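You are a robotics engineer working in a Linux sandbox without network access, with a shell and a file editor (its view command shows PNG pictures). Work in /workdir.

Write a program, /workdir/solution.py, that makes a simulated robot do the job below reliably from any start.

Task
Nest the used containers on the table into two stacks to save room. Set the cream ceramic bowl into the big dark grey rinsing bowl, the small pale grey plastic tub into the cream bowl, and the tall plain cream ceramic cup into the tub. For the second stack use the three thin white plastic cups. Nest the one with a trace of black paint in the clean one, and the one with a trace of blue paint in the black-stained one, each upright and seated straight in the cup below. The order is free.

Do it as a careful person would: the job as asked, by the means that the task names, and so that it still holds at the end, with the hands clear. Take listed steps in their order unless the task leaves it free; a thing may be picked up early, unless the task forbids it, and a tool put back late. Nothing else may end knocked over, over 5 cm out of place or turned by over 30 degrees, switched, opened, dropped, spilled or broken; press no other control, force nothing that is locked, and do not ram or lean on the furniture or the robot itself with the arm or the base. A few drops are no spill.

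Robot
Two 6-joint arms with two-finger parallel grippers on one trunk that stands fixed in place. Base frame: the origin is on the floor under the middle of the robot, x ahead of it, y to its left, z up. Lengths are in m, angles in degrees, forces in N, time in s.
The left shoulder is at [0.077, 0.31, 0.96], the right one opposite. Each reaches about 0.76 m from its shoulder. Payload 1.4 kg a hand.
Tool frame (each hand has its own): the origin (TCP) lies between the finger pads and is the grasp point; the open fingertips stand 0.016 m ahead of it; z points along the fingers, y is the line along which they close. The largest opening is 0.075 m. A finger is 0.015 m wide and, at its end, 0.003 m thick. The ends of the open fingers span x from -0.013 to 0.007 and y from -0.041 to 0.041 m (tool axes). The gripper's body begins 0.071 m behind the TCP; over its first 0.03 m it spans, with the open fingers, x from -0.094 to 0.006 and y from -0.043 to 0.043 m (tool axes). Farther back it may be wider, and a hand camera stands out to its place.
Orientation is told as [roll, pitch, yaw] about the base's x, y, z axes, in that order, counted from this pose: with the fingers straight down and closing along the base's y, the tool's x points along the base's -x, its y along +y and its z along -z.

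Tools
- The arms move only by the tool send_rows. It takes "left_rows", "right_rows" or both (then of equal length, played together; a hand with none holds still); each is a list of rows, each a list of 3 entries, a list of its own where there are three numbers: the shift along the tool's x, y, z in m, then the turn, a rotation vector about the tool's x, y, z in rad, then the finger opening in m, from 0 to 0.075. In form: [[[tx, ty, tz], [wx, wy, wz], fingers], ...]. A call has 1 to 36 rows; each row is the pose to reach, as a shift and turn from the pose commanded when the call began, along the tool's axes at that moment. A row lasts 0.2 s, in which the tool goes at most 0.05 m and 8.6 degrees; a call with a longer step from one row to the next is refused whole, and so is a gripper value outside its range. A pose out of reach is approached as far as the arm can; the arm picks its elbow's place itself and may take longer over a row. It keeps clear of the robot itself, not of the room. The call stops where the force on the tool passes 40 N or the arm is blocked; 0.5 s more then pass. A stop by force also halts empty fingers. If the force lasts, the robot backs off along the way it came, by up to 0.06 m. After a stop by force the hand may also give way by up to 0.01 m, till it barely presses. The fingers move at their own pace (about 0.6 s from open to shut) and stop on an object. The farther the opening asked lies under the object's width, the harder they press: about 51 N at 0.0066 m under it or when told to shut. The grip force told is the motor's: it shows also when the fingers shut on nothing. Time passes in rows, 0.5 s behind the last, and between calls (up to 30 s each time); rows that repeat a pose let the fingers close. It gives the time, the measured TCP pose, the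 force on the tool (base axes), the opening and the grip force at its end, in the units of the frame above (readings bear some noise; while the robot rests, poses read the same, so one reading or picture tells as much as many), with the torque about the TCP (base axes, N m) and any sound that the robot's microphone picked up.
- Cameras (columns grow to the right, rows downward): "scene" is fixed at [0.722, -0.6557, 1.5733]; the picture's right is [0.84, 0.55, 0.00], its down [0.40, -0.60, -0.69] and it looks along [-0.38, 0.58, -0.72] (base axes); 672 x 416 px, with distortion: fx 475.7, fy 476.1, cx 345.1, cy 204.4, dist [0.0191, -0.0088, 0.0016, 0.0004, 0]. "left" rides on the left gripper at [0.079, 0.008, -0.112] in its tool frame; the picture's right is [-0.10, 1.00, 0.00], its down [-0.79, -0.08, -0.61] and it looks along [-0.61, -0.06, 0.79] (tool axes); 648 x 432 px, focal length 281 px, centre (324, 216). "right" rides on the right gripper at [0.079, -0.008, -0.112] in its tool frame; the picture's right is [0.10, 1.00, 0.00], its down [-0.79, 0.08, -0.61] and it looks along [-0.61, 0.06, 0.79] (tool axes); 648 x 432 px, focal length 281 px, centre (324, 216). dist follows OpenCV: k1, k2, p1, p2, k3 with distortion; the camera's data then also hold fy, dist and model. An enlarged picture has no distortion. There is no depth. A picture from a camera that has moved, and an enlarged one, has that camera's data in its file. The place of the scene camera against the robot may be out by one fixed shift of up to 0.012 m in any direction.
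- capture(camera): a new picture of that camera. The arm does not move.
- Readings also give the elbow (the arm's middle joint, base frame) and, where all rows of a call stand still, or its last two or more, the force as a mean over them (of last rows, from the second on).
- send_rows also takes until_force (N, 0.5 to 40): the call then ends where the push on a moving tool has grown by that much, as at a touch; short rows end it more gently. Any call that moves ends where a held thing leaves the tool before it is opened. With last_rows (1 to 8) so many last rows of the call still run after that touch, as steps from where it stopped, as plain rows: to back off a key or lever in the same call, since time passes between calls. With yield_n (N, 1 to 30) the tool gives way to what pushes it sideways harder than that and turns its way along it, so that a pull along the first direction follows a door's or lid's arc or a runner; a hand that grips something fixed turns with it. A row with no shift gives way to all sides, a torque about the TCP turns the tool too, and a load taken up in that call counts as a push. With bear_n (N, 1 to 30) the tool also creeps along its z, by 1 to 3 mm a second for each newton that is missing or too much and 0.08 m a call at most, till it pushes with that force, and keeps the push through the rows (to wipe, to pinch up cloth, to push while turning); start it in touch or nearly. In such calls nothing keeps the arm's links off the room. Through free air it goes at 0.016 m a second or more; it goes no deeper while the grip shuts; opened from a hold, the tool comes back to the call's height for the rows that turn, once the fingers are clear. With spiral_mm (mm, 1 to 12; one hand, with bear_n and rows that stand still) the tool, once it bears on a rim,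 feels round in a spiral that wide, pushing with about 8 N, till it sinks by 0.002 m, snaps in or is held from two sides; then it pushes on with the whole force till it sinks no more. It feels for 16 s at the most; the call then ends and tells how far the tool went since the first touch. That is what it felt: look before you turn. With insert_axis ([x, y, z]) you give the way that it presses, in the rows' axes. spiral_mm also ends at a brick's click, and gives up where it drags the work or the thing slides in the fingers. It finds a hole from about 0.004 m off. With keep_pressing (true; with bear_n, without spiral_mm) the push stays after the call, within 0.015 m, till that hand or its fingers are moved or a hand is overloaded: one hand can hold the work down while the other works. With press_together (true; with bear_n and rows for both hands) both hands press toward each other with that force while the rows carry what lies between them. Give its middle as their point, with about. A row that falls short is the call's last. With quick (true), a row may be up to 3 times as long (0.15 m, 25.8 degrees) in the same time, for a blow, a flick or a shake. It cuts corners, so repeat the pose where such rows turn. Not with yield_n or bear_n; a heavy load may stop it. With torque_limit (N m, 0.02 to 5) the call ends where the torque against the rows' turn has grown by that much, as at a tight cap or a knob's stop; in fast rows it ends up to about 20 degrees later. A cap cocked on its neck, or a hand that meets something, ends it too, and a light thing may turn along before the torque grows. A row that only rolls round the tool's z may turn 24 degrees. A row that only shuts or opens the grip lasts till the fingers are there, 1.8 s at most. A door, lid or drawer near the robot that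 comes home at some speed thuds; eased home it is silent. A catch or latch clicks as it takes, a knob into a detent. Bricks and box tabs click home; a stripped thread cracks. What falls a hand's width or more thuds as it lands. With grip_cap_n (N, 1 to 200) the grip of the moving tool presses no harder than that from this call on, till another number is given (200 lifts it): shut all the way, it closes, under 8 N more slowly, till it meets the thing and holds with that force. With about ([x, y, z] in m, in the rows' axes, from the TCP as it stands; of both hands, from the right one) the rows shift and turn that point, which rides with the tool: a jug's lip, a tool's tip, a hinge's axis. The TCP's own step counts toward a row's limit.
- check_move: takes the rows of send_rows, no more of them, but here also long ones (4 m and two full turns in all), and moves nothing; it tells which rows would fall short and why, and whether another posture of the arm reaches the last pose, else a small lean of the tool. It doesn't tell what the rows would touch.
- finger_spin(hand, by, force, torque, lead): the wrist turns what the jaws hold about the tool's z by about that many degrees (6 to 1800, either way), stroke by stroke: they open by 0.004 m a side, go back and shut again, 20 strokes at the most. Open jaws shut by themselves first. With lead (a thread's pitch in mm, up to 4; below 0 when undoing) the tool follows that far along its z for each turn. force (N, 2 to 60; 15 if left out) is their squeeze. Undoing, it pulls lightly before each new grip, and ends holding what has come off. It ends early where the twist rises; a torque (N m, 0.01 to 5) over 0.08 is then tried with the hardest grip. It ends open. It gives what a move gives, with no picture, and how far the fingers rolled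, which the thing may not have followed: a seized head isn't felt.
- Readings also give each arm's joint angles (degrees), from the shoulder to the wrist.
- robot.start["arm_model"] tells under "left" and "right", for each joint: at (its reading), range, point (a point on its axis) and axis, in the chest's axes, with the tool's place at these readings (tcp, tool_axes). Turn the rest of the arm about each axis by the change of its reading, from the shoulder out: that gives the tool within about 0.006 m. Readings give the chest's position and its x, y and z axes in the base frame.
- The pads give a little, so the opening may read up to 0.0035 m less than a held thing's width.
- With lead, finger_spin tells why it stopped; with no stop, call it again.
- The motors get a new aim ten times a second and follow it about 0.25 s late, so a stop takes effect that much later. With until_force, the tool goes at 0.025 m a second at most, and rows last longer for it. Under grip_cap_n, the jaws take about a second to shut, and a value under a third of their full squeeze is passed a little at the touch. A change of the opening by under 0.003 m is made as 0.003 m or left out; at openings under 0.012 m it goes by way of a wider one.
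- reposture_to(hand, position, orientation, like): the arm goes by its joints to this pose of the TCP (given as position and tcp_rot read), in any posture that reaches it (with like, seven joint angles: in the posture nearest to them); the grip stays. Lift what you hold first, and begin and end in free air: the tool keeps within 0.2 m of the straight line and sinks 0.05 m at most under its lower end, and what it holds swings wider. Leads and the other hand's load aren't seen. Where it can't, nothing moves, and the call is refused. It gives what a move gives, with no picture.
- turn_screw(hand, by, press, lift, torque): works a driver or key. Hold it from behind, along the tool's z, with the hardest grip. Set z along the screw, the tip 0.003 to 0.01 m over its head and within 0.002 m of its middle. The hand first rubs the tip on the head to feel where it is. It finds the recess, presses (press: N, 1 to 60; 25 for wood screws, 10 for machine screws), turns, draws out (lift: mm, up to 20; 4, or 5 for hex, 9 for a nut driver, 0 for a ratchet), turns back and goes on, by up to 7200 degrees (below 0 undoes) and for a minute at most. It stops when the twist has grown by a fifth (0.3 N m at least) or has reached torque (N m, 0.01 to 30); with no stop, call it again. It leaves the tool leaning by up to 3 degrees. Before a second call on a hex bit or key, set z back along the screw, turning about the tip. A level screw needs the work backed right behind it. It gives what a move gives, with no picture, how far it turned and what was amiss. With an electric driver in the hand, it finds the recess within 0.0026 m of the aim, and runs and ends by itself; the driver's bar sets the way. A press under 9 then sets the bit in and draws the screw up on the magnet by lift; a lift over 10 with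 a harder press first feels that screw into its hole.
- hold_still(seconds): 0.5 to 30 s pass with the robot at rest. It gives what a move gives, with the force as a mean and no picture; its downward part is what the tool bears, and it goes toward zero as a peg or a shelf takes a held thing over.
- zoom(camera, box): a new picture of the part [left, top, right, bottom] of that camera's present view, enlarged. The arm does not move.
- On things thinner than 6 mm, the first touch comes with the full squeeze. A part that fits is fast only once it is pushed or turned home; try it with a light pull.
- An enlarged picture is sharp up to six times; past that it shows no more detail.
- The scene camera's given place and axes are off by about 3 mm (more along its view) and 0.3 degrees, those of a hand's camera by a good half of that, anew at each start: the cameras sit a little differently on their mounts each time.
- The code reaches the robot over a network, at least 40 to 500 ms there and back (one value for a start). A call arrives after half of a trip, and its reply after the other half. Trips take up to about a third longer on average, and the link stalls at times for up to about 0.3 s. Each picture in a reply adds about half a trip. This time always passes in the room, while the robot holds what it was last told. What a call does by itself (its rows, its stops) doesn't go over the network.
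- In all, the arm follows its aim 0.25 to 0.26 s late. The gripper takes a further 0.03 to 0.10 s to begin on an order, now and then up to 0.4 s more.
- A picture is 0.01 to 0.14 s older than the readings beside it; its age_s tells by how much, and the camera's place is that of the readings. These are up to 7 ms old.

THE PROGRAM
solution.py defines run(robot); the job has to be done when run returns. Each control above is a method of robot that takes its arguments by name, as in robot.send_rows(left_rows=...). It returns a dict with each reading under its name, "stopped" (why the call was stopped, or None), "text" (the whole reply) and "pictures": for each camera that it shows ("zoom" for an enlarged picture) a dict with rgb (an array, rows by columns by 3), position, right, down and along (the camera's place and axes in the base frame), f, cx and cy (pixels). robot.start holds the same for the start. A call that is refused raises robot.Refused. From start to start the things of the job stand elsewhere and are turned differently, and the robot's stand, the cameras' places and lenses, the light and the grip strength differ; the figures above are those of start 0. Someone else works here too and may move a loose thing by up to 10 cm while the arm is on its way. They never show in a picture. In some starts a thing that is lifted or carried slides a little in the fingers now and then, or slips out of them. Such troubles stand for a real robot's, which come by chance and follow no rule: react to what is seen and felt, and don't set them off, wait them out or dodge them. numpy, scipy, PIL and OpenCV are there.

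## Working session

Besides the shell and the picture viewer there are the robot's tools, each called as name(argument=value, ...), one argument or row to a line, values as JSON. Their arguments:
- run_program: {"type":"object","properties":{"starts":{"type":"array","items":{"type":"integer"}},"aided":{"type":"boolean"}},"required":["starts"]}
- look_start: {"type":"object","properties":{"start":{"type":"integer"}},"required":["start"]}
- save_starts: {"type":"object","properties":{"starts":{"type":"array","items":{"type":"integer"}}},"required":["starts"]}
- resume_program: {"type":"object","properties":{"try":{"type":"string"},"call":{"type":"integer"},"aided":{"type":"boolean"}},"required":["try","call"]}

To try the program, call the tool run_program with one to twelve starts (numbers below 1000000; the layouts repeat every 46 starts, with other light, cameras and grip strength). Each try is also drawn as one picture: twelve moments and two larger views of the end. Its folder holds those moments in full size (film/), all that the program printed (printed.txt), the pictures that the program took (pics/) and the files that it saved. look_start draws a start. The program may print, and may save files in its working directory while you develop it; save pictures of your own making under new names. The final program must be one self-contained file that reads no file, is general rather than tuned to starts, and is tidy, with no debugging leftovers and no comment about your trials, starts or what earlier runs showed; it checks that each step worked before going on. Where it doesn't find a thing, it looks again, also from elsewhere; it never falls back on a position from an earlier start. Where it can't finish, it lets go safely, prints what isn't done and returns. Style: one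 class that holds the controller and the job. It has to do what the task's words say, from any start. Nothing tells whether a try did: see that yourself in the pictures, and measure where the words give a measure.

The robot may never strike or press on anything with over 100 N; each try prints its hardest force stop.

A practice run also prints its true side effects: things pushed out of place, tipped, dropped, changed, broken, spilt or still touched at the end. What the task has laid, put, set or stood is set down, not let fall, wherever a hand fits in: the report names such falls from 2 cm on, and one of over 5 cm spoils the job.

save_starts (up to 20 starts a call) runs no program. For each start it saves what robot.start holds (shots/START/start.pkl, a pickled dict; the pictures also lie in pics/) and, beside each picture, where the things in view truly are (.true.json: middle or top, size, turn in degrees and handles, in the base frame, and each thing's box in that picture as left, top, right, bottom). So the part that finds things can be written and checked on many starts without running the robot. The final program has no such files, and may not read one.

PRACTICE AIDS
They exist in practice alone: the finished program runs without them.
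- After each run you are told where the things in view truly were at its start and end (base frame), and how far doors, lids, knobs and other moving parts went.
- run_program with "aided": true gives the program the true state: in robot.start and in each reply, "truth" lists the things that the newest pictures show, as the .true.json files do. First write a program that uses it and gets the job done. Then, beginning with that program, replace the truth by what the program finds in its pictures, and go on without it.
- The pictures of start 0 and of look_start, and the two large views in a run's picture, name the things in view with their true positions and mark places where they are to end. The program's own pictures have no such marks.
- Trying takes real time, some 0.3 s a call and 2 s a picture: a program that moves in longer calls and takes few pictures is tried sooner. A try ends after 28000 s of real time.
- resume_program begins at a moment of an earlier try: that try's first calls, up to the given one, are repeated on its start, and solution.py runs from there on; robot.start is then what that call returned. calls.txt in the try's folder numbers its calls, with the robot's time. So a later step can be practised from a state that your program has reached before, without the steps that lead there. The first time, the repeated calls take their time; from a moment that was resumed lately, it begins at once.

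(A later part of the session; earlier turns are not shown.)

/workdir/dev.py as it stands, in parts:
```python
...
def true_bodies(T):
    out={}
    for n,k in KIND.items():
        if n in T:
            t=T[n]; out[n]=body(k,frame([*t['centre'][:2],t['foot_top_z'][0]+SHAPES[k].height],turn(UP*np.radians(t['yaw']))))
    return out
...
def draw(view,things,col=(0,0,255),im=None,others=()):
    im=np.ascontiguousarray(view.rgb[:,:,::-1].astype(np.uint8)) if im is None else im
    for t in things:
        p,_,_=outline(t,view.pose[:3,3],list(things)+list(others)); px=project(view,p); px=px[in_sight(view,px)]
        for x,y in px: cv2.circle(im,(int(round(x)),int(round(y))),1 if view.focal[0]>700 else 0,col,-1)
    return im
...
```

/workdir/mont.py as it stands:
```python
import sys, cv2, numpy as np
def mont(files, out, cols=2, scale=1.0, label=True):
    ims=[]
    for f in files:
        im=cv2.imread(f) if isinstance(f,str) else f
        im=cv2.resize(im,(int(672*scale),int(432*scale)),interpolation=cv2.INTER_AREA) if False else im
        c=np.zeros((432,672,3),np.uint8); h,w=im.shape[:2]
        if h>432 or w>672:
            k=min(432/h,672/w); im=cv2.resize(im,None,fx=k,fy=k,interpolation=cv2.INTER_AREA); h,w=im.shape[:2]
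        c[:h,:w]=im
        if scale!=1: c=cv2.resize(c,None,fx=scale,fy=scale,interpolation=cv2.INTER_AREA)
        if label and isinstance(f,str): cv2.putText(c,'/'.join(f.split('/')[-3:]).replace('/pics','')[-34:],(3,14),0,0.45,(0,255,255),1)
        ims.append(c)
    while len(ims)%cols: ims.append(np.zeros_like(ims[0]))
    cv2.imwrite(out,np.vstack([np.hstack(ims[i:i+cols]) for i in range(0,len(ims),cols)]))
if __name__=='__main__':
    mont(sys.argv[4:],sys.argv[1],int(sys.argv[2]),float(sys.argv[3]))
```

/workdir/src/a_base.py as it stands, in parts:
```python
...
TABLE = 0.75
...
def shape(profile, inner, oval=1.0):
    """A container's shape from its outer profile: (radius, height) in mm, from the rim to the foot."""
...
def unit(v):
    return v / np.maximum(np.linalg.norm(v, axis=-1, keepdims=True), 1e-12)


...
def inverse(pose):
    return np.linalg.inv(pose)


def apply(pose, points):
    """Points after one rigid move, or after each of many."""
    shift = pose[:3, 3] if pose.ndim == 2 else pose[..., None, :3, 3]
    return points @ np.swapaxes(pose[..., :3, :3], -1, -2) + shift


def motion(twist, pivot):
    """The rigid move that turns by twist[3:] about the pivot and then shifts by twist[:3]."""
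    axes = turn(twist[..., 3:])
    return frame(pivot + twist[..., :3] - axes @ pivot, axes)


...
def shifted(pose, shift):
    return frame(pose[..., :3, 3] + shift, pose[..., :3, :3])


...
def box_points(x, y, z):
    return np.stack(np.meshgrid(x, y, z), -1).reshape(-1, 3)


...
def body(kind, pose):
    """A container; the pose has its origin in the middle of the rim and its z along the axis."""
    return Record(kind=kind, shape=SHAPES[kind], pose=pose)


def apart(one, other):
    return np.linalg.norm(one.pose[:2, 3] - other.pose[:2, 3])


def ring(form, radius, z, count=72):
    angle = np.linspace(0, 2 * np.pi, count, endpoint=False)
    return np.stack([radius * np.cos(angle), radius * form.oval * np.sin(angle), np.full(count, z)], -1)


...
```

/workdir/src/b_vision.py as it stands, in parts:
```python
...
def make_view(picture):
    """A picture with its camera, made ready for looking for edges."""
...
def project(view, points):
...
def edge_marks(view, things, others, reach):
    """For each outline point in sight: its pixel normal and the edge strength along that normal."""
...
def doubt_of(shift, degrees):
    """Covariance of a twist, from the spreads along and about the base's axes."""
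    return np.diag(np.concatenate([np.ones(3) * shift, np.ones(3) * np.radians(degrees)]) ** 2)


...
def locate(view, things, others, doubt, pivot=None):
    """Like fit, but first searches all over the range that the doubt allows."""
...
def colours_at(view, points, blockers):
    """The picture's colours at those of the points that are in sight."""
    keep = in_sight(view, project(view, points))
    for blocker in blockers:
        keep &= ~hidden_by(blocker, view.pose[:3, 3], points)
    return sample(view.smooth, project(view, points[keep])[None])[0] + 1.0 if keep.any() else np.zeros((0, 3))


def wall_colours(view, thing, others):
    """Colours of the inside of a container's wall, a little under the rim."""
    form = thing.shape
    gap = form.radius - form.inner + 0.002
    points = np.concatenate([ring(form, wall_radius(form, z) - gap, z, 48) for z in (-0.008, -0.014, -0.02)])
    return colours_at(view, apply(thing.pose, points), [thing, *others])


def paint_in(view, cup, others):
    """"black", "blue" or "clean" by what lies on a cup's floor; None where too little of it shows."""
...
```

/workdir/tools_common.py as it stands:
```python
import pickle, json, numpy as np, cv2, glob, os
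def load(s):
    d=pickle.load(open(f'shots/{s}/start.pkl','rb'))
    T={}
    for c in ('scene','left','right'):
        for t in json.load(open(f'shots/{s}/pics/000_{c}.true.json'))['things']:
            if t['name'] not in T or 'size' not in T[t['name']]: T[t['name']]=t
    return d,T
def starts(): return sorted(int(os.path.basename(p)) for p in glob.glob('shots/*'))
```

run_program(
  starts=[2,6,11,12,15,17],
)

```text
start 2: the program ran to its end; ended at 7 s after 15 calls; force stops 0; side effects: none; picture: runs/006_start2/film.png
truly, at the start (base frame, m): blank bowl middle [0.413, 0.242, 0.778], turned 147.0 degrees; grey rinsing bowl middle [0.425, -0.087, 0.782], turned -16.0 degrees; shard tub middle [0.58, 0.15, 0.78], turned -90.0 degrees; blank cup middle [0.696, -0.097, 0.795], turned 172.0 degrees; black paint cup middle [0.469, -0.426, 0.778], turned 162.0 degrees; mixing cup middle [0.5, -0.305, 0.778], turned -148.0 degrees; blue paint cup middle [0.56, -0.453, 0.778], turned -95.0 degrees
truly, at the end (base frame, m): blank bowl middle [0.413, 0.242, 0.778], turned 147.0 degrees; grey rinsing bowl middle [0.425, -0.087, 0.782], turned -16.0 degrees; shard tub middle [0.58, 0.15, 0.78], turned -90.0 degrees; blank cup middle [0.696, -0.097, 0.795], turned 172.0 degrees; black paint cup middle [0.469, -0.426, 0.778], turned 162.0 degrees; mixing cup middle [0.5, -0.305, 0.778], turned -148.0 degrees; blue paint cup middle [0.56, -0.453, 0.778], turned -95.0 degrees

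start 6: the program ran to its end; ended at 14 s after 15 calls; force stops 0; side effects: none; picture: runs/006_start6/film.png
truly, at the start (base frame, m): blank bowl middle [0.674, 0.286, 0.778], turned -28.0 degrees; grey rinsing bowl middle [0.549, 0.109, 0.782], turned -63.0 degrees; shard tub middle [0.764, 0.156, 0.78], turned -135.0 degrees; blank cup middle [0.641, -0.271, 0.795], turned 37.0 degrees; black paint cup middle [0.315, -0.049, 0.778], turned 81.0 degrees; mixing cup middle [0.475, -0.105, 0.778], turned -8.0 degrees; blue paint cup middle [0.31, -0.193, 0.778], turned 30.0 degrees; blank tile middle [0.071, -0.354, 0.754], turned -135.0 degrees; leopard spotted pot middle [0.396, -0.449, 0.845], turned -135.0 degrees
truly, at the end (base frame, m): blank bowl middle [0.674, 0.286, 0.778], turned -28.0 degrees; grey rinsing bowl middle [0.549, 0.109, 0.782], turned -63.0 degrees; shard tub middle [0.764, 0.156, 0.78], turned -135.0 degrees; blank cup middle [0.641, -0.271, 0.795], turned 37.0 degrees; black paint cup middle [0.315, -0.049, 0.778], turned 81.0 degrees; mixing cup middle [0.475, -0.105, 0.778], turned -8.0 degrees; blue paint cup middle [0.31, -0.193, 0.778], turned 30.0 degrees; blank tile middle [0.071, -0.354, 0.754], turned -135.0 degrees; leopard spotted pot middle [0.396, -0.449, 0.845], turned -135.0 degrees

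start 11: the program ran to its end; ended at 7 s after 15 calls; force stops 0; side effects: none; picture: runs/006_start11/film.png
truly, at the start (base frame, m): blank bowl middle [0.331, 0.035, 0.778], turned -6.0 degrees; grey rinsing bowl middle [0.343, -0.203, 0.782], turned -20.0 degrees; shard tub middle [0.48, 0.0, 0.78], turned -90.0 degrees; blank cup middle [0.7, -0.367, 0.795], turned 16.0 degrees; black paint cup middle [0.247, -0.485, 0.778], turned -24.0 degrees; mixing cup middle [0.474, -0.422, 0.778], turned 43.0 degrees; blue paint cup middle [0.454, -0.563, 0.778], turned -162.0 degrees; rubber stamp middle [0.57, 0.28, 0.789], turned -90.0 degrees
truly, at the end (base frame, m): blank bowl middle [0.331, 0.035, 0.778], turned -6.0 degrees; grey rinsing bowl middle [0.343, -0.203, 0.782], turned -20.0 degrees; shard tub middle [0.48, 0.0, 0.78], turned -90.0 degrees; blank cup middle [0.7, -0.367, 0.795], turned 16.0 degrees; black paint cup middle [0.247, -0.485, 0.778], turned -24.0 degrees; mixing cup middle [0.474, -0.422, 0.778], turned 43.0 degrees; blue paint cup middle [0.454, -0.563, 0.778], turned -162.0 degrees; rubber stamp middle [0.57, 0.28, 0.789], turned -90.0 degrees

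start 12: the program ran to its end; ended at 11 s after 15 calls; force stops 0; side effects: none; picture: runs/006_start12/film.png
truly, at the start (base frame, m): blank bowl middle [0.428, 0.361, 0.778], turned 8.0 degrees; grey rinsing bowl middle [0.443, -0.007, 0.782], turned 28.0 degrees; shard tub middle [0.58, 0.2, 0.78], turned -90.0 degrees; blank cup middle [0.702, -0.022, 0.795], turned 176.0 degrees; black paint cup middle [0.385, -0.353, 0.778], turned 61.0 degrees; mixing cup middle [0.404, -0.23, 0.778], turned 36.0 degrees; blue paint cup middle [0.566, -0.31, 0.778], turned -80.0 degrees; kitchen scale tare button middle [0.668, 0.169, 0.769], slid to -0.0 (shut 0.0, open 0.002)
truly, at the end (base frame, m): blank bowl middle [0.428, 0.361, 0.778], turned 8.0 degrees; grey rinsing bowl middle [0.443, -0.007, 0.782], turned 28.0 degrees; shard tub middle [0.58, 0.2, 0.78], turned -90.0 degrees; blank cup middle [0.702, -0.022, 0.795], turned 176.0 degrees; black paint cup middle [0.385, -0.353, 0.778], turned 61.0 degrees; mixing cup middle [0.404, -0.23, 0.778], turned 36.0 degrees; blue paint cup middle [0.566, -0.31, 0.778], turned -80.0 degrees; kitchen scale tare button middle [0.668, 0.169, 0.769], slid to -0.0 (shut 0.0, open 0.002)
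truly, parts that move: kitchen scale tare button slides from 0 (shut) to 2 (open) mm: -0 at the start, -0 to -0 on the way, -0 at the end

start 15: the program ran to its end; ended at 7 s after 15 calls; force stops 0; side effects: none; picture: runs/006_start15/film.png
truly, at the start (base frame, m): blank bowl middle [0.463, 0.343, 0.778], turned 37.0 degrees; grey rinsing bowl middle [0.45, 0.012, 0.782], turned 177.0 degrees; shard tub middle [0.63, 0.25, 0.78], turned -90.0 degrees; blank cup middle [0.655, -0.017, 0.795], turned 128.0 degrees; black paint cup middle [0.425, -0.321, 0.778], turned -162.0 degrees; mixing cup middle [0.454, -0.18, 0.778], turned -155.0 degrees; blue paint cup middle [0.571, -0.317, 0.778], turned -105.0 degrees
truly, at the end (base frame, m): blank bowl middle [0.463, 0.343, 0.778], turned 37.0 degrees; grey rinsing bowl middle [0.45, 0.012, 0.782], turned 177.0 degrees; shard tub middle [0.63, 0.25, 0.78], turned -90.0 degrees; blank cup middle [0.655, -0.017, 0.795], turned 128.0 degrees; black paint cup middle [0.425, -0.321, 0.778], turned -162.0 degrees; mixing cup middle [0.454, -0.18, 0.778], turned -155.0 degrees; blue paint cup middle [0.571, -0.317, 0.778], turned -105.0 degrees

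start 17: the program ran to its end; ended at 7 s after 15 calls; force stops 0; side effects: none; picture: runs/006_start17/film.png
truly, at the start (base frame, m): blank bowl middle [0.445, 0.302, 0.778], turned 103.0 degrees; grey rinsing bowl middle [0.535, -0.081, 0.782], turned 7.0 degrees; shard tub middle [0.63, 0.15, 0.78], turned -90.0 degrees; blank cup middle [0.723, -0.222, 0.795], turned 101.0 degrees; black paint cup middle [0.44, -0.361, 0.778], turned 135.0 degrees; mixing cup middle [0.57, -0.24, 0.778], turned -90.0 degrees; blue paint cup middle [0.558, -0.381, 0.778], turned 84.0 degrees
truly, at the end (base frame, m): blank bowl middle [0.445, 0.302, 0.778], turned 103.0 degrees; grey rinsing bowl middle [0.535, -0.081, 0.782], turned 7.0 degrees; shard tub middle [0.63, 0.15, 0.78], turned -90.0 degrees; blank cup middle [0.723, -0.222, 0.795], turned 101.0 degrees; black paint cup middle [0.44, -0.361, 0.778], turned 135.0 degrees; mixing cup middle [0.57, -0.24, 0.778], turned -90.0 degrees; blue paint cup middle [0.558, -0.381, 0.778], turned 84.0 degrees
```

```bash
cd /workdir; cat > /tmp/t6.py <<'E'
exec(open('/workdir/dev.py').read())
ims=[]
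for s in (2,6,11,12,15,17):
    d,T=load(s); B=true_bodies(T); log=pickle.load(open(f'runs/006_start{s}/log.pkl','rb'))
    v0=make_view(d['pictures']['scene'])
    g=box_points(np.arange(.3,.8,.02),np.arange(-.4,.4,.02),[TABLE]); tab=np.median(colours_at(v0,g,[]),0)
    print('start',s,tab)
    for k,pose,p in log:
        v=make_view(p); c=body(k,pose); t=time.time()
        r=locate(v,[c],[],doubt_of([.005,.005,.007],[.5,.5,6])); c.pose=r.move@c.pose
        tr=[n for n,b in B.items() if b.kind==k and apart(b,c)<0.02]
        w=wall_colours(v,c,[]); m=np.median(w,0)
        around=colours_at(v,apply(c.pose,np.concatenate([ring(c.shape,c.shape.radius+dd,-c.shape.height,36) for dd in (.01,.02,.03)])),[c]); tl=np.percentile(around,70,axis=0)
        rb=np.log(w[:,0]/w[:,2]); 
        if tr or r.support>0.42: print('  ',k,'*' if tr else ' ','%.2f %.2f'%(r.support,r.rim),r.count,'faint %.1f'%v.faint,((c.pose-B[tr[0]].pose)[:3,3]*1000).round(1) if tr else c.pose[:3,3].round(3),'warm %.2f %.2f'%(np.log(m[0]/m[2]/tl[0]*tl[2]),np.log(m[0]/m[2]/tab[0]*tab[2])),'bright %.2f'%(m[1]/tl[1]),'mottle %.3f'%rb.std(),paint_in(v,c,[]) if k=='cup' else '',tr,round(time.time()-t,1))
        if not tr and r.support>0.45 or tr and r.support<0.6: ims.append(draw(v,[c]))
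mont(ims[:12],'/tmp/a.png',4,.5)
E
python3 /tmp/t6.py
```

```text
start 2 [191.9101 196.6354 193.0015]
   basin   0.45 0.45 128 faint 1.5 [ 0.408 -0.071  0.817] warm -0.02 -0.03 bright 0.32 mottle 0.026  [] 0.3
   bowl * 0.62 0.65 156 faint 1.3 [-8.6  3.4 -9.1] warm 0.13 0.11 bright 0.97 mottle 0.015  ['blank bowl'] 0.2
   tub * 0.66 0.67 172 faint 1.4 [ -8.2   2.2 -10.7] warm -0.02 -0.04 bright 0.78 mottle 0.006  ['shard tub'] 0.2
   tub   0.49 0.60 180 faint 1.6 [ 0.793 -0.661  0.81 ] warm 0.28 0.26 bright 0.47 mottle 0.084  [] 0.1
   mug * 0.77 0.85 183 faint 1.2 [ -9.    2.6 -10.4] warm 0.18 0.17 bright 0.69 mottle 0.018  ['blank cup'] 0.2
   cup * 0.77 0.76 179 faint 1.5 [-9.1  4.8 -9.5] warm 0.02 0.00 bright 0.73 mottle 0.015 None ['mixing cup'] 0.2
   cup * 0.72 0.75 181 faint 1.4 [-9.4  6.5 -9. ] warm 0.02 -0.00 bright 0.72 mottle 0.020 None ['black paint cup'] 0.2
start 6 [196.5347 194.8    177.6702]
   basin * 0.70 0.70 128 faint 1.0 [-11.    0.4 -16.2] warm -0.01 -0.04 bright 0.42 mottle 0.019  ['grey rinsing bowl'] 0.2
   bowl * 0.61 0.70 163 faint 0.9 [-0.8  5.4 -5.9] warm 0.11 0.09 bright 1.15 mottle 0.027  ['blank bowl'] 0.3
   tub   0.65 0.76 182 faint 1.4 [ 0.186 -0.793  0.811] warm -0.11 -0.16 bright 0.93 mottle 0.011  [] 0.2
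   tub * 0.69 0.74 173 faint 0.9 [-3.7  2.8 -8.1] warm -0.03 -0.05 bright 0.96 mottle 0.004  ['shard tub'] 0.2
   tub   0.52 0.62 181 faint 1.1 [ 0.277 -0.59   0.809] warm 0.11 0.21 bright 0.58 mottle 0.082  [] 0.2
   mug * 0.77 0.89 185 faint 0.7 [-4.1  4.5 -6.5] warm 0.16 0.13 bright 0.72 mottle 0.016  ['blank cup'] 0.3
   cup * 0.82 0.81 180 faint 0.8 [-3.8  4.8 -8.1] warm -0.00 -0.03 bright 0.90 mottle 0.007 None ['mixing cup'] 0.3
   cup * 0.82 0.82 182 faint 0.9 [-1.1  6.1 -6.3] warm -0.01 -0.03 bright 0.89 mottle 0.005 None ['black paint cup'] 0.2
   cup * 0.80 0.80 182 faint 0.9 [-0.   8.3 -5.4] warm 0.00 -0.03 bright 0.87 mottle 0.007 None ['blue paint cup'] 0.2
start 11 [211.4399 229.1101 222.967 ]
   basin * 0.72 0.72 128 faint 1.1 [ -1.1  -2.6 -10.4] warm -0.04 -0.04 bright 0.41 mottle 0.026  ['grey rinsing bowl'] 0.2
   bowl * 0.70 0.78 164 faint 1.1 [8.2 3.3 2.6] warm 0.11 0.09 bright 1.15 mottle 0.022  ['blank bowl'] 0.3
   tub * 0.85 0.88 170 faint 1.2 [ 3.7  0.4 -3.8] warm -0.04 -0.04 bright 0.91 mottle 0.007  ['shard tub'] 0.2
   tub   0.43 0.49 177 faint 1.0 [ 0.62  -0.783  0.807] warm 0.24 0.22 bright 0.61 mottle 0.082  [] 0.2
   mug * 0.80 0.88 181 faint 0.9 [ 3.6 -0.  -4.1] warm 0.16 0.15 bright 0.74 mottle 0.023  ['blank cup'] 0.2
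   cup * 0.86 0.84 179 faint 0.9 [6.7 4.9 0.6] warm -0.02 -0.02 bright 1.03 mottle 0.008 None ['black paint cup'] 0.2
   cup * 0.83 0.82 178 faint 1.0 [ 4.3  1.9 -3.1] warm -0.03 -0.02 bright 0.92 mottle 0.012 None ['blue paint cup'] 0.2
   cup * 0.86 0.84 177 faint 1.0 [ 4.6  2.4 -2.2] warm -0.02 -0.01 bright 0.96 mottle 0.011 clean ['mixing cup'] 0.2
start 12 [207.0451 190.0247 164.7652]
   basin * 0.73 0.73 128 faint 1.3 [  4.1   7.  -13. ] warm 0.02 -0.01 bright 0.36 mottle 0.024  ['grey rinsing bowl'] 0.2
   bowl * 0.59 0.61 156 faint 1.2 [ 6.6 14.2 -3.2] warm 0.11 0.10 bright 1.04 mottle 0.030  ['blank bowl'] 0.2
   tub * 0.72 0.76 171 faint 1.2 [ 6.1 11.6 -7.6] warm -0.02 -0.04 bright 0.86 mottle 0.008  ['shard tub'] 0.2
   mug * 0.76 0.85 182 faint 1.0 [ 6.2 13.  -5.9] warm 0.17 0.15 bright 0.71 mottle 0.019  ['blank cup'] 0.2
   cup * 0.78 0.77 180 faint 1.2 [ 7.3 15.3 -4.9] warm 0.01 -0.01 bright 0.79 mottle 0.021 None ['mixing cup'] 0.2
   cup * 0.72 0.76 180 faint 1.2 [ 8.1 17.9 -3.9] warm 0.01 -0.02 bright 0.75 mottle 0.024 None ['black paint cup'] 0.2
   cup * 0.76 0.75 181 faint 1.2 [ 6.9 13.1 -7.4] warm -0.00 -0.02 bright 0.77 mottle 0.016 None ['blue paint cup'] 0.2
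start 15 [169.3862 166.2222 152.7544]
   basin * 0.64 0.64 128 faint 0.8 [  4.4 -17.2 -11. ] warm -0.01 -0.01 bright 0.40 mottle 0.023  ['grey rinsing bowl'] 0.2
   bowl * 0.65 0.66 151 faint 0.7 [ 8.2 -9.7  0.8] warm 0.09 0.10 bright 1.09 mottle 0.022  ['blank bowl'] 0.2
   tub * 0.78 0.81 163 faint 0.7 [  7.7 -10.4  -2.8] warm -0.03 -0.04 bright 0.85 mottle 0.006  ['shard tub'] 0.2
   mug * 0.81 0.88 179 faint 0.6 [ 9.1 -8.8  1.9] warm 0.16 0.15 bright 0.73 mottle 0.027  ['blank cup'] 0.3
   cup * 0.84 0.85 177 faint 0.7 [  9.2 -13.4  -1.9] warm -0.01 -0.02 bright 0.90 mottle 0.010 clean ['mixing cup'] 0.2
   cup * 0.84 0.83 178 faint 0.6 [ 10.5 -12.8  -0.9] warm -0.01 -0.02 bright 0.84 mottle 0.012 blue ['blue paint cup'] 0.2
   cup * 0.80 0.79 178 faint 0.6 [ 10.  -13.1  -0.5] warm -0.01 -0.01 bright 0.85 mottle 0.019 None ['black paint cup'] 0.2
start 17 [174.9279 173.6206 154.9657]
   basin * 0.71 0.71 128 faint 1.7 [ -2.8 -11.7 -14.4] warm -0.00 -0.03 bright 0.38 mottle 0.022  ['grey rinsing bowl'] 0.2
   bowl * 0.62 0.67 159 faint 1.5 [ 1.5 -1.1 -1.6] warm 0.12 0.10 bright 1.05 mottle 0.034  ['blank bowl'] 0.2
   tub * 0.71 0.74 171 faint 1.6 [ 0.2 -4.1 -6.6] warm -0.02 -0.04 bright 0.86 mottle 0.007  ['shard tub'] 0.2
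   tub   0.51 0.59 180 faint 1.9 [ 0.809 -0.697  0.808] warm 0.13 0.20 bright 0.50 mottle 0.093  [] 0.2
   mug * 0.74 0.83 184 faint 1.6 [-0.2 -3.2 -5.6] warm 0.16 0.15 bright 0.73 mottle 0.020  ['blank cup'] 0.2
   cup * 0.78 0.77 181 faint 1.6 [-0.2 -2.5 -5.7] warm 0.01 -0.02 bright 0.78 mottle 0.014 None ['blue paint cup'] 0.2
   cup * 0.78 0.77 181 faint 1.6 [ 0.2 -0.4 -3.7] warm 0.01 -0.02 bright 0.80 mottle 0.018 None ['black paint cup'] 0.2
   cup * 0.71 0.77 179 faint 1.7 [-0.1 -2.8 -5.4] warm 0.01 -0.02 bright 0.81 mottle 0.014 None ['mixing cup'] 0.2
```

View /tmp/a.png

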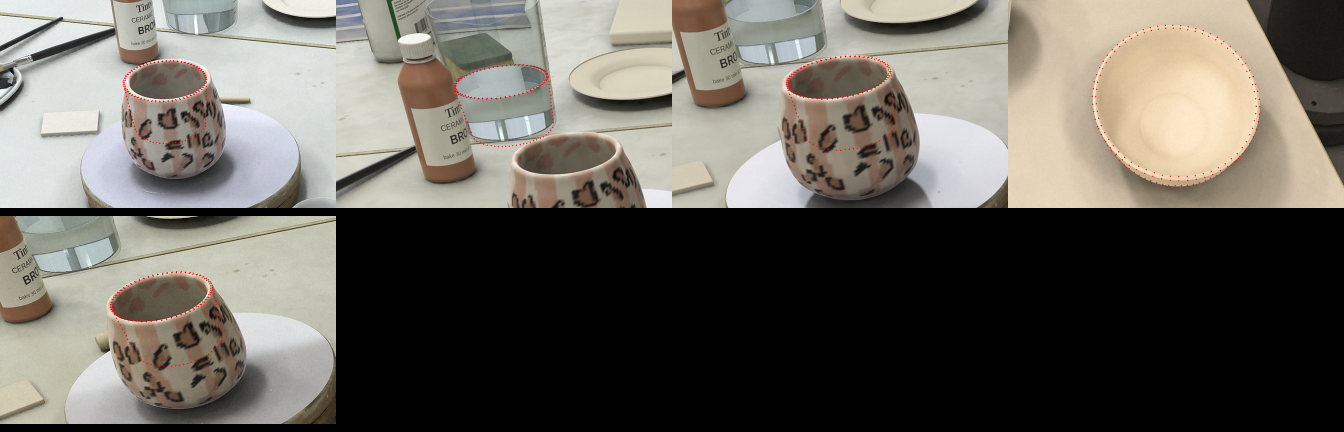

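```bash
cd /workdir; cat > /tmp/t7.py <<'E'
exec(open('/workdir/dev.py').read())
from scipy.optimize import least_squares
out={}; prof={}
for s in (2,6,11,12,15,17):
    d,T=load(s); B=true_bodies(T); log=pickle.load(open(f'runs/006_start{s}/log.pkl','rb')); L=[]
    for k,pose,p in log:
        v=make_view(p); c=body(k,pose); tr=[n for n,b in B.items() if b.kind==k and apart(b,c)<0.025]
        if not tr or (s==2 and k=='basin'): continue
        r=locate(v,[c],[b for n,b in B.items() if n!=tr[0]],doubt_of([.01,.01,.012],[.5,.5,6])); c.pose=r.move@c.pose
        L.append((k,c,B[tr[0]],v))
    C=v.pose[:3,3]
    def res(x,all=False):
        R=[]
        for k,c,b,v in L:
            p=apply(motion(x[:6],C),b.pose[:3,3]); u=unit(p-C); e=c.pose[:3,3]-p; dep=e@u
            R.append(np.r_[(e-dep*u)/.0005,dep/.002*(k in('mug','cup') or all)])
        return np.array(R) if all else np.r_[np.ravel(R),x[3:6]/.005]
    x=least_squares(res,np.zeros(6),x_scale=.01).x
    for (k,c,b,v),r in zip(L,res(x,True)):
        out.setdefault(k,[]).append((r[3]*.002/np.linalg.norm(b.pose[:3,3]-C),np.linalg.norm(r[:3])*.5))
        # edge offsets in mm at the expected depth
        u=unit(c.pose[:3,3]-C); c2=body(k,shifted(c.pose,-u*r[3]*.002)); m=edge_marks(v,[c2],[],10)
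        loc=apply(inverse(c2.pose),m.points); mmpx=np.linalg.norm(c.pose[:3,3]-C)/v.focal[0]*1000
        rho=np.hypot(loc[:,0],loc[:,1]/c.shape.oval); outw=np.c_[loc[:,:2]/rho[:,None],0*rho]@c2.pose[:3,:3].T
        g=((project(v,m.points+1e-3*outw)-m.pixels)*m.normal).sum(1)
        for i in range(len(loc)):
            key=(k,('inner' if rho[i]<c.shape.radius-2e-4 else 'outer') if m.on_rim[i] else 'z%03d'%(-loc[i,2]*100))
            if abs(g[i])*mmpx>0.5: prof.setdefault(key,[]).extend((m.offsets[j]/g[i],m.strength[i,j]) for j in np.flatnonzero(m.strength[i]>.3))
for k,v in out.items(): v=np.array(v); print(k,'depth%',(v[:,0]*100).round(2),'lat',v[:,1].round(1))
for k in sorted(prof):
    v=np.array(prof[k]); h,_=np.histogram(v[:,0],np.arange(-2.1,2.11,.2),weights=v[:,1]); print(k,h.round().astype(int))
E
python3 /tmp/t7.py
```

```text
bowl depth% [-0.43 -0.37 -0.35 -0.24 -0.33 -0.5 ] lat [0.2 0.3 0.4 0.2 0.3 0.1]
tub depth% [-0.06  0.11  0.3   0.28  0.09  0.16] lat [0.2 0.8 0.4 0.2 0.3 0.3]
mug depth% [-0.11  0.13  0.19  0.09 -0.22  0.07] lat [0.1 0.2 0.4 0.4 0.3 0.2]
cup depth% [ 0.16  0.06  0.23  0.   -0.18 -0.38  0.1  -0.07 -0.11 -0.35  0.32  0.29  0.21  0.12  0.13 -0.14 -0.02] lat [0.  0.1 0.3 0.6 0.1 0.2 0.2 0.2 0.3 0.3 0.3 0.3 0.4 0.3 0.3 0.2 0.1]
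basin depth% [1.41 1.28 1.25 1.4  1.6 ] lat [1.1 0.6 0.9 0.9 0.8]
('basin', 'inner') [20 39 48 43 44 19 11  8 13  1  8  4  5  3  5  5  1  4  1  3  3]
('basin', 'outer') [16 28 49 27 30 28 40 23 20 19 23  9 13 10  9 15 18 11 12  4  5]
('bowl', 'inner') [15  6  5  5 10  8  8 26 22 13 33 54 35 53 46 28 26 28 31 19 26]
('bowl', 'outer') [ 26  25  25  30  22  26  13   3   7  30 112 141  43  18   2   4   2   7  10   6   6]
('bowl', 'z000') [1 0 0 0 0 0 0 0 0 2 5 3 0 0 0 0 0 0 0 0 0]
('bowl', 'z001') [ 3  5  6  2  5  6 13  8 15  7 12  8  4  0  1  1  3  2  2  1  4]
('bowl', 'z002') [ 1  1  1  0  0  0  0  1  0  1  0  3  7 17 16  6 10  5  3  4  3]
('bowl', 'z003') [0 0 0 0 0 0 0 0 0 0 0 0 0 1 0 0 0 0 0 0 8]
('cup', 'inner') [ 16  12  11  14  17  40  82 110 208 128 173  72 103  54  89  91 118 170 197 101  52]
('cup', 'outer') [ 51  84 187 170 148 112  76  63  98  62 147 131 196 116 119  18  11   8   2   5   4]
('cup', 'z000') [ 5  5  6 11  9  9  5  4  5  7 19 30 14  4  4  0  0  0  1  0  0]
('cup', 'z001') [ 1  1  0  5 17 15  5  4  4 12 19 28 15  1  2  0  0  0  0  1  0]
('cup', 'z002') [ 1  1  2 13 16 12  8  6 11 11  6 33 12  2  2  1  0  1  0  1  0]
('cup', 'z003') [ 0  3  5 16 17 11 16  6  5  0  6 39 18  6  5  0  0  0  0  0  0]
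('cup', 'z004') [ 2  6  9 17 10 17  4  2  0  0 12 33 25 15  3  0  0  0  0  1  1]
('cup', 'z005') [  1   4   6   5   3   6  21  57  87  62 105  21  14   6   3  16  11  19  23  21  31]
('mug', 'inner') [  6   7  12   5   5   2   3   0   0   0  64 144 161  13   0   0   0   1  10  25  30]
('mug', 'outer') [ 13  15  21  24  14  12   6   7  21 101 182   9  11   6   4   4   3   1   2   2   2]
('mug', 'z000') [0 1 0 1 1 2 1 0 0 7 4 5 0 0 0 0 0 0 0 0 0]
('mug', 'z001') [ 1  1  1  0  1  1  0  4 14  2  2  0  0  0  0  0  0  0  0  0  0]
('mug', 'z002') [ 0  0  0  0  0  0 10 10  1  0  0  0  0  0  0  0  0  0  0  0  0]
('mug', 'z003') [0 0 0 0 3 6 9 1 0 0 0 0 0 0 0 0 0 0 0 0 0]
('mug', 'z004') [0 0 0 3 9 8 2 0 0 0 0 1 0 0 0 0 0 0 0 0 0]
('mug', 'z005') [1 2 4 6 8 1 0 0 0 0 0 0 0 0 0 0 0 0 0 0 0]
('mug', 'z006') [1 5 5 5 2 0 0 0 0 0 0 0 0 1 0 0 1 0 0 1 0]
('mug', 'z007') [3 5 8 4 2 1 2 3 1 2 1 1 1 1 0 0 2 2 0 1 0]
('mug', 'z008') [10  6  4  6  3  1  0  2  5 33 47 24  6  3  0  0  1  3  3  7  4]
('tub', 'inner') [  9   8  11   6   4   4   2   4  44  92 103  99  15   8  20  46  59  76  54  42  54]
('tub', 'outer') [ 35  94 115  99  10   9  24  47  62  71  44  54  50  27  11   7   7   5   2   7   4]
('tub', 'z000') [1 6 4 2 0 1 1 7 2 3 1 0 1 2 2 0 0 0 0 0 0]
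('tub', 'z001') [1 2 1 1 2 1 2 3 4 0 1 1 3 1 0 0 0 0 0 1 0]
('tub', 'z002') [1 1 1 0 3 3 6 3 1 0 4 4 0 0 0 0 0 0 1 1 0]
('tub', 'z003') [1 0 2 1 5 4 2 1 1 4 1 0 1 0 0 0 0 0 1 0 0]
('tub', 'z004') [0 2 3 5 2 0 0 1 4 1 1 0 0 1 1 0 0 0 0 0 1]
('tub', 'z005') [17 15 20 12  5  8 13 18 22 29 23 26  7  7  8  9 12  9  7  7 13]
```

```bash
cd /workdir && ls && cat src/a_base.py
```

```text
dev.py
kin.py
mont.py
pics
runs
shots
solution.py
src
start0
tools_common.py
"""Nest the containers on the table into two stacks.

Every container is a known shape of revolution.  Its outline is fitted to the edges in the pictures: the
scene camera gives a map of the table, the hand cameras tie each arm to that map and show how a thing
sits in the fingers.  A container is carried by a pinch on its wall, just under the rim.
"""
from types import SimpleNamespace as Record

import cv2
import numpy as np
from scipy.ndimage import maximum_filter
from scipy.spatial.transform import Rotation

TABLE = 0.75
UP = np.array([0.0, 0.0, 1.0])
TOOL_DOWN = np.diag([-1.0, 1.0, -1.0])
HANDS = ("left", "right")
WORK_AREA = ((0.12, 0.98), (-0.8, 0.8))


def shape(profile, inner, oval=1.0):
    """A container's shape from its outer profile: (radius, height) in mm, from the rim to the foot."""
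    wall = np.array(profile) / 1000.0
    height = wall[0, 1]
    wall[:, 1] -= height
    return Record(wall=wall, radius=wall[0, 0], height=height, inner=inner / 1000.0, oval=oval,
                  flare=np.arctan2(*(wall[0] - wall[1])))


SHAPES = {
    "basin": shape([(109, 63), (94, 60), (70, 0)], 93, oval=0.78),
    "bowl": shape([(69.8, 55), (67.6, 44), (62.8, 31), (55, 19), (45, 10), (33, 4), (28, 0)], 66.8),
    "tub": shape([(49.8, 59.5), (43.8, 2), (42, 0)], 48.2),
    "mug": shape([(42, 88.5), (42, 14), (40, 6), (35, 0)], 36.5),
    "cup": shape([(33.9, 54.7), (27.5, 1), (26.5, 0)], 32.8),
}


# ---------------------------------------------------------------------------------------------- geometry

def unit(v):
    return v / np.maximum(np.linalg.norm(v, axis=-1, keepdims=True), 1e-12)


def turn(vector):
    return Rotation.from_rotvec(np.reshape(vector, (-1, 3))).as_matrix().reshape(np.shape(vector) + (3,))


def turn_of(matrix):
    return Rotation.from_matrix(matrix.reshape(-1, 3, 3)).as_rotvec().reshape(matrix.shape[:-1])


def frame(position, axes=np.eye(3)):
    position = np.asarray(position, float)
    out = np.zeros(np.broadcast_shapes(position.shape[:-1], axes.shape[:-2]) + (4, 4))
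    out[..., :3, :3], out[..., :3, 3], out[..., 3, 3] = axes, position, 1.0
    return out


def inverse(pose):
    return np.linalg.inv(pose)


def apply(pose, points):
    """Points after one rigid move, or after each of many."""
    shift = pose[:3, 3] if pose.ndim == 2 else pose[..., None, :3, 3]
    return points @ np.swapaxes(pose[..., :3, :3], -1, -2) + shift


def motion(twist, pivot):
    """The rigid move that turns by twist[3:] about the pivot and then shifts by twist[:3]."""
    axes = turn(twist[..., 3:])
    return frame(pivot + twist[..., :3] - axes @ pivot, axes)


def nudged(pose, twist):
    """A pose turned on the spot and shifted, both in the base's axes."""
    return frame(pose[..., :3, 3] + twist[..., :3], turn(twist[..., 3:]) @ pose[..., :3, :3])


def shifted(pose, shift):
    return frame(pose[..., :3, 3] + shift, pose[..., :3, :3])


def twist_between(start, end):
    """The twist by which start is nudged into end."""
    return np.concatenate([end[..., :3, 3] - start[..., :3, 3],
                           turn_of(end[..., :3, :3] @ np.swapaxes(start[..., :3, :3], -1, -2))], -1)


def box_points(x, y, z):
    return np.stack(np.meshgrid(x, y, z), -1).reshape(-1, 3)


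def lean_of(pose):
    """Degrees by which a container's axis is off the vertical."""
    return np.degrees(np.arccos(np.clip(pose[2, 2], -1, 1)))


def body(kind, pose):
    """A container; the pose has its origin in the middle of the rim and its z along the axis."""
    return Record(kind=kind, shape=SHAPES[kind], pose=pose)


def apart(one, other):
    return np.linalg.norm(one.pose[:2, 3] - other.pose[:2, 3])


def ring(form, radius, z, count=72):
    angle = np.linspace(0, 2 * np.pi, count, endpoint=False)
    return np.stack([radius * np.cos(angle), radius * form.oval * np.sin(angle), np.full(count, z)], -1)


def radial(thing, points):
    """Distance from the axis (an oval is made round) and height over the rim of points."""
    local = apply(inverse(thing.pose), points)
    return np.hypot(local[..., 0], local[..., 1] / thing.shape.oval), local[..., 2]


def wall_radius(form, z):
    return np.interp(z, form.wall[::-1, 1], form.wall[::-1, 0])
```

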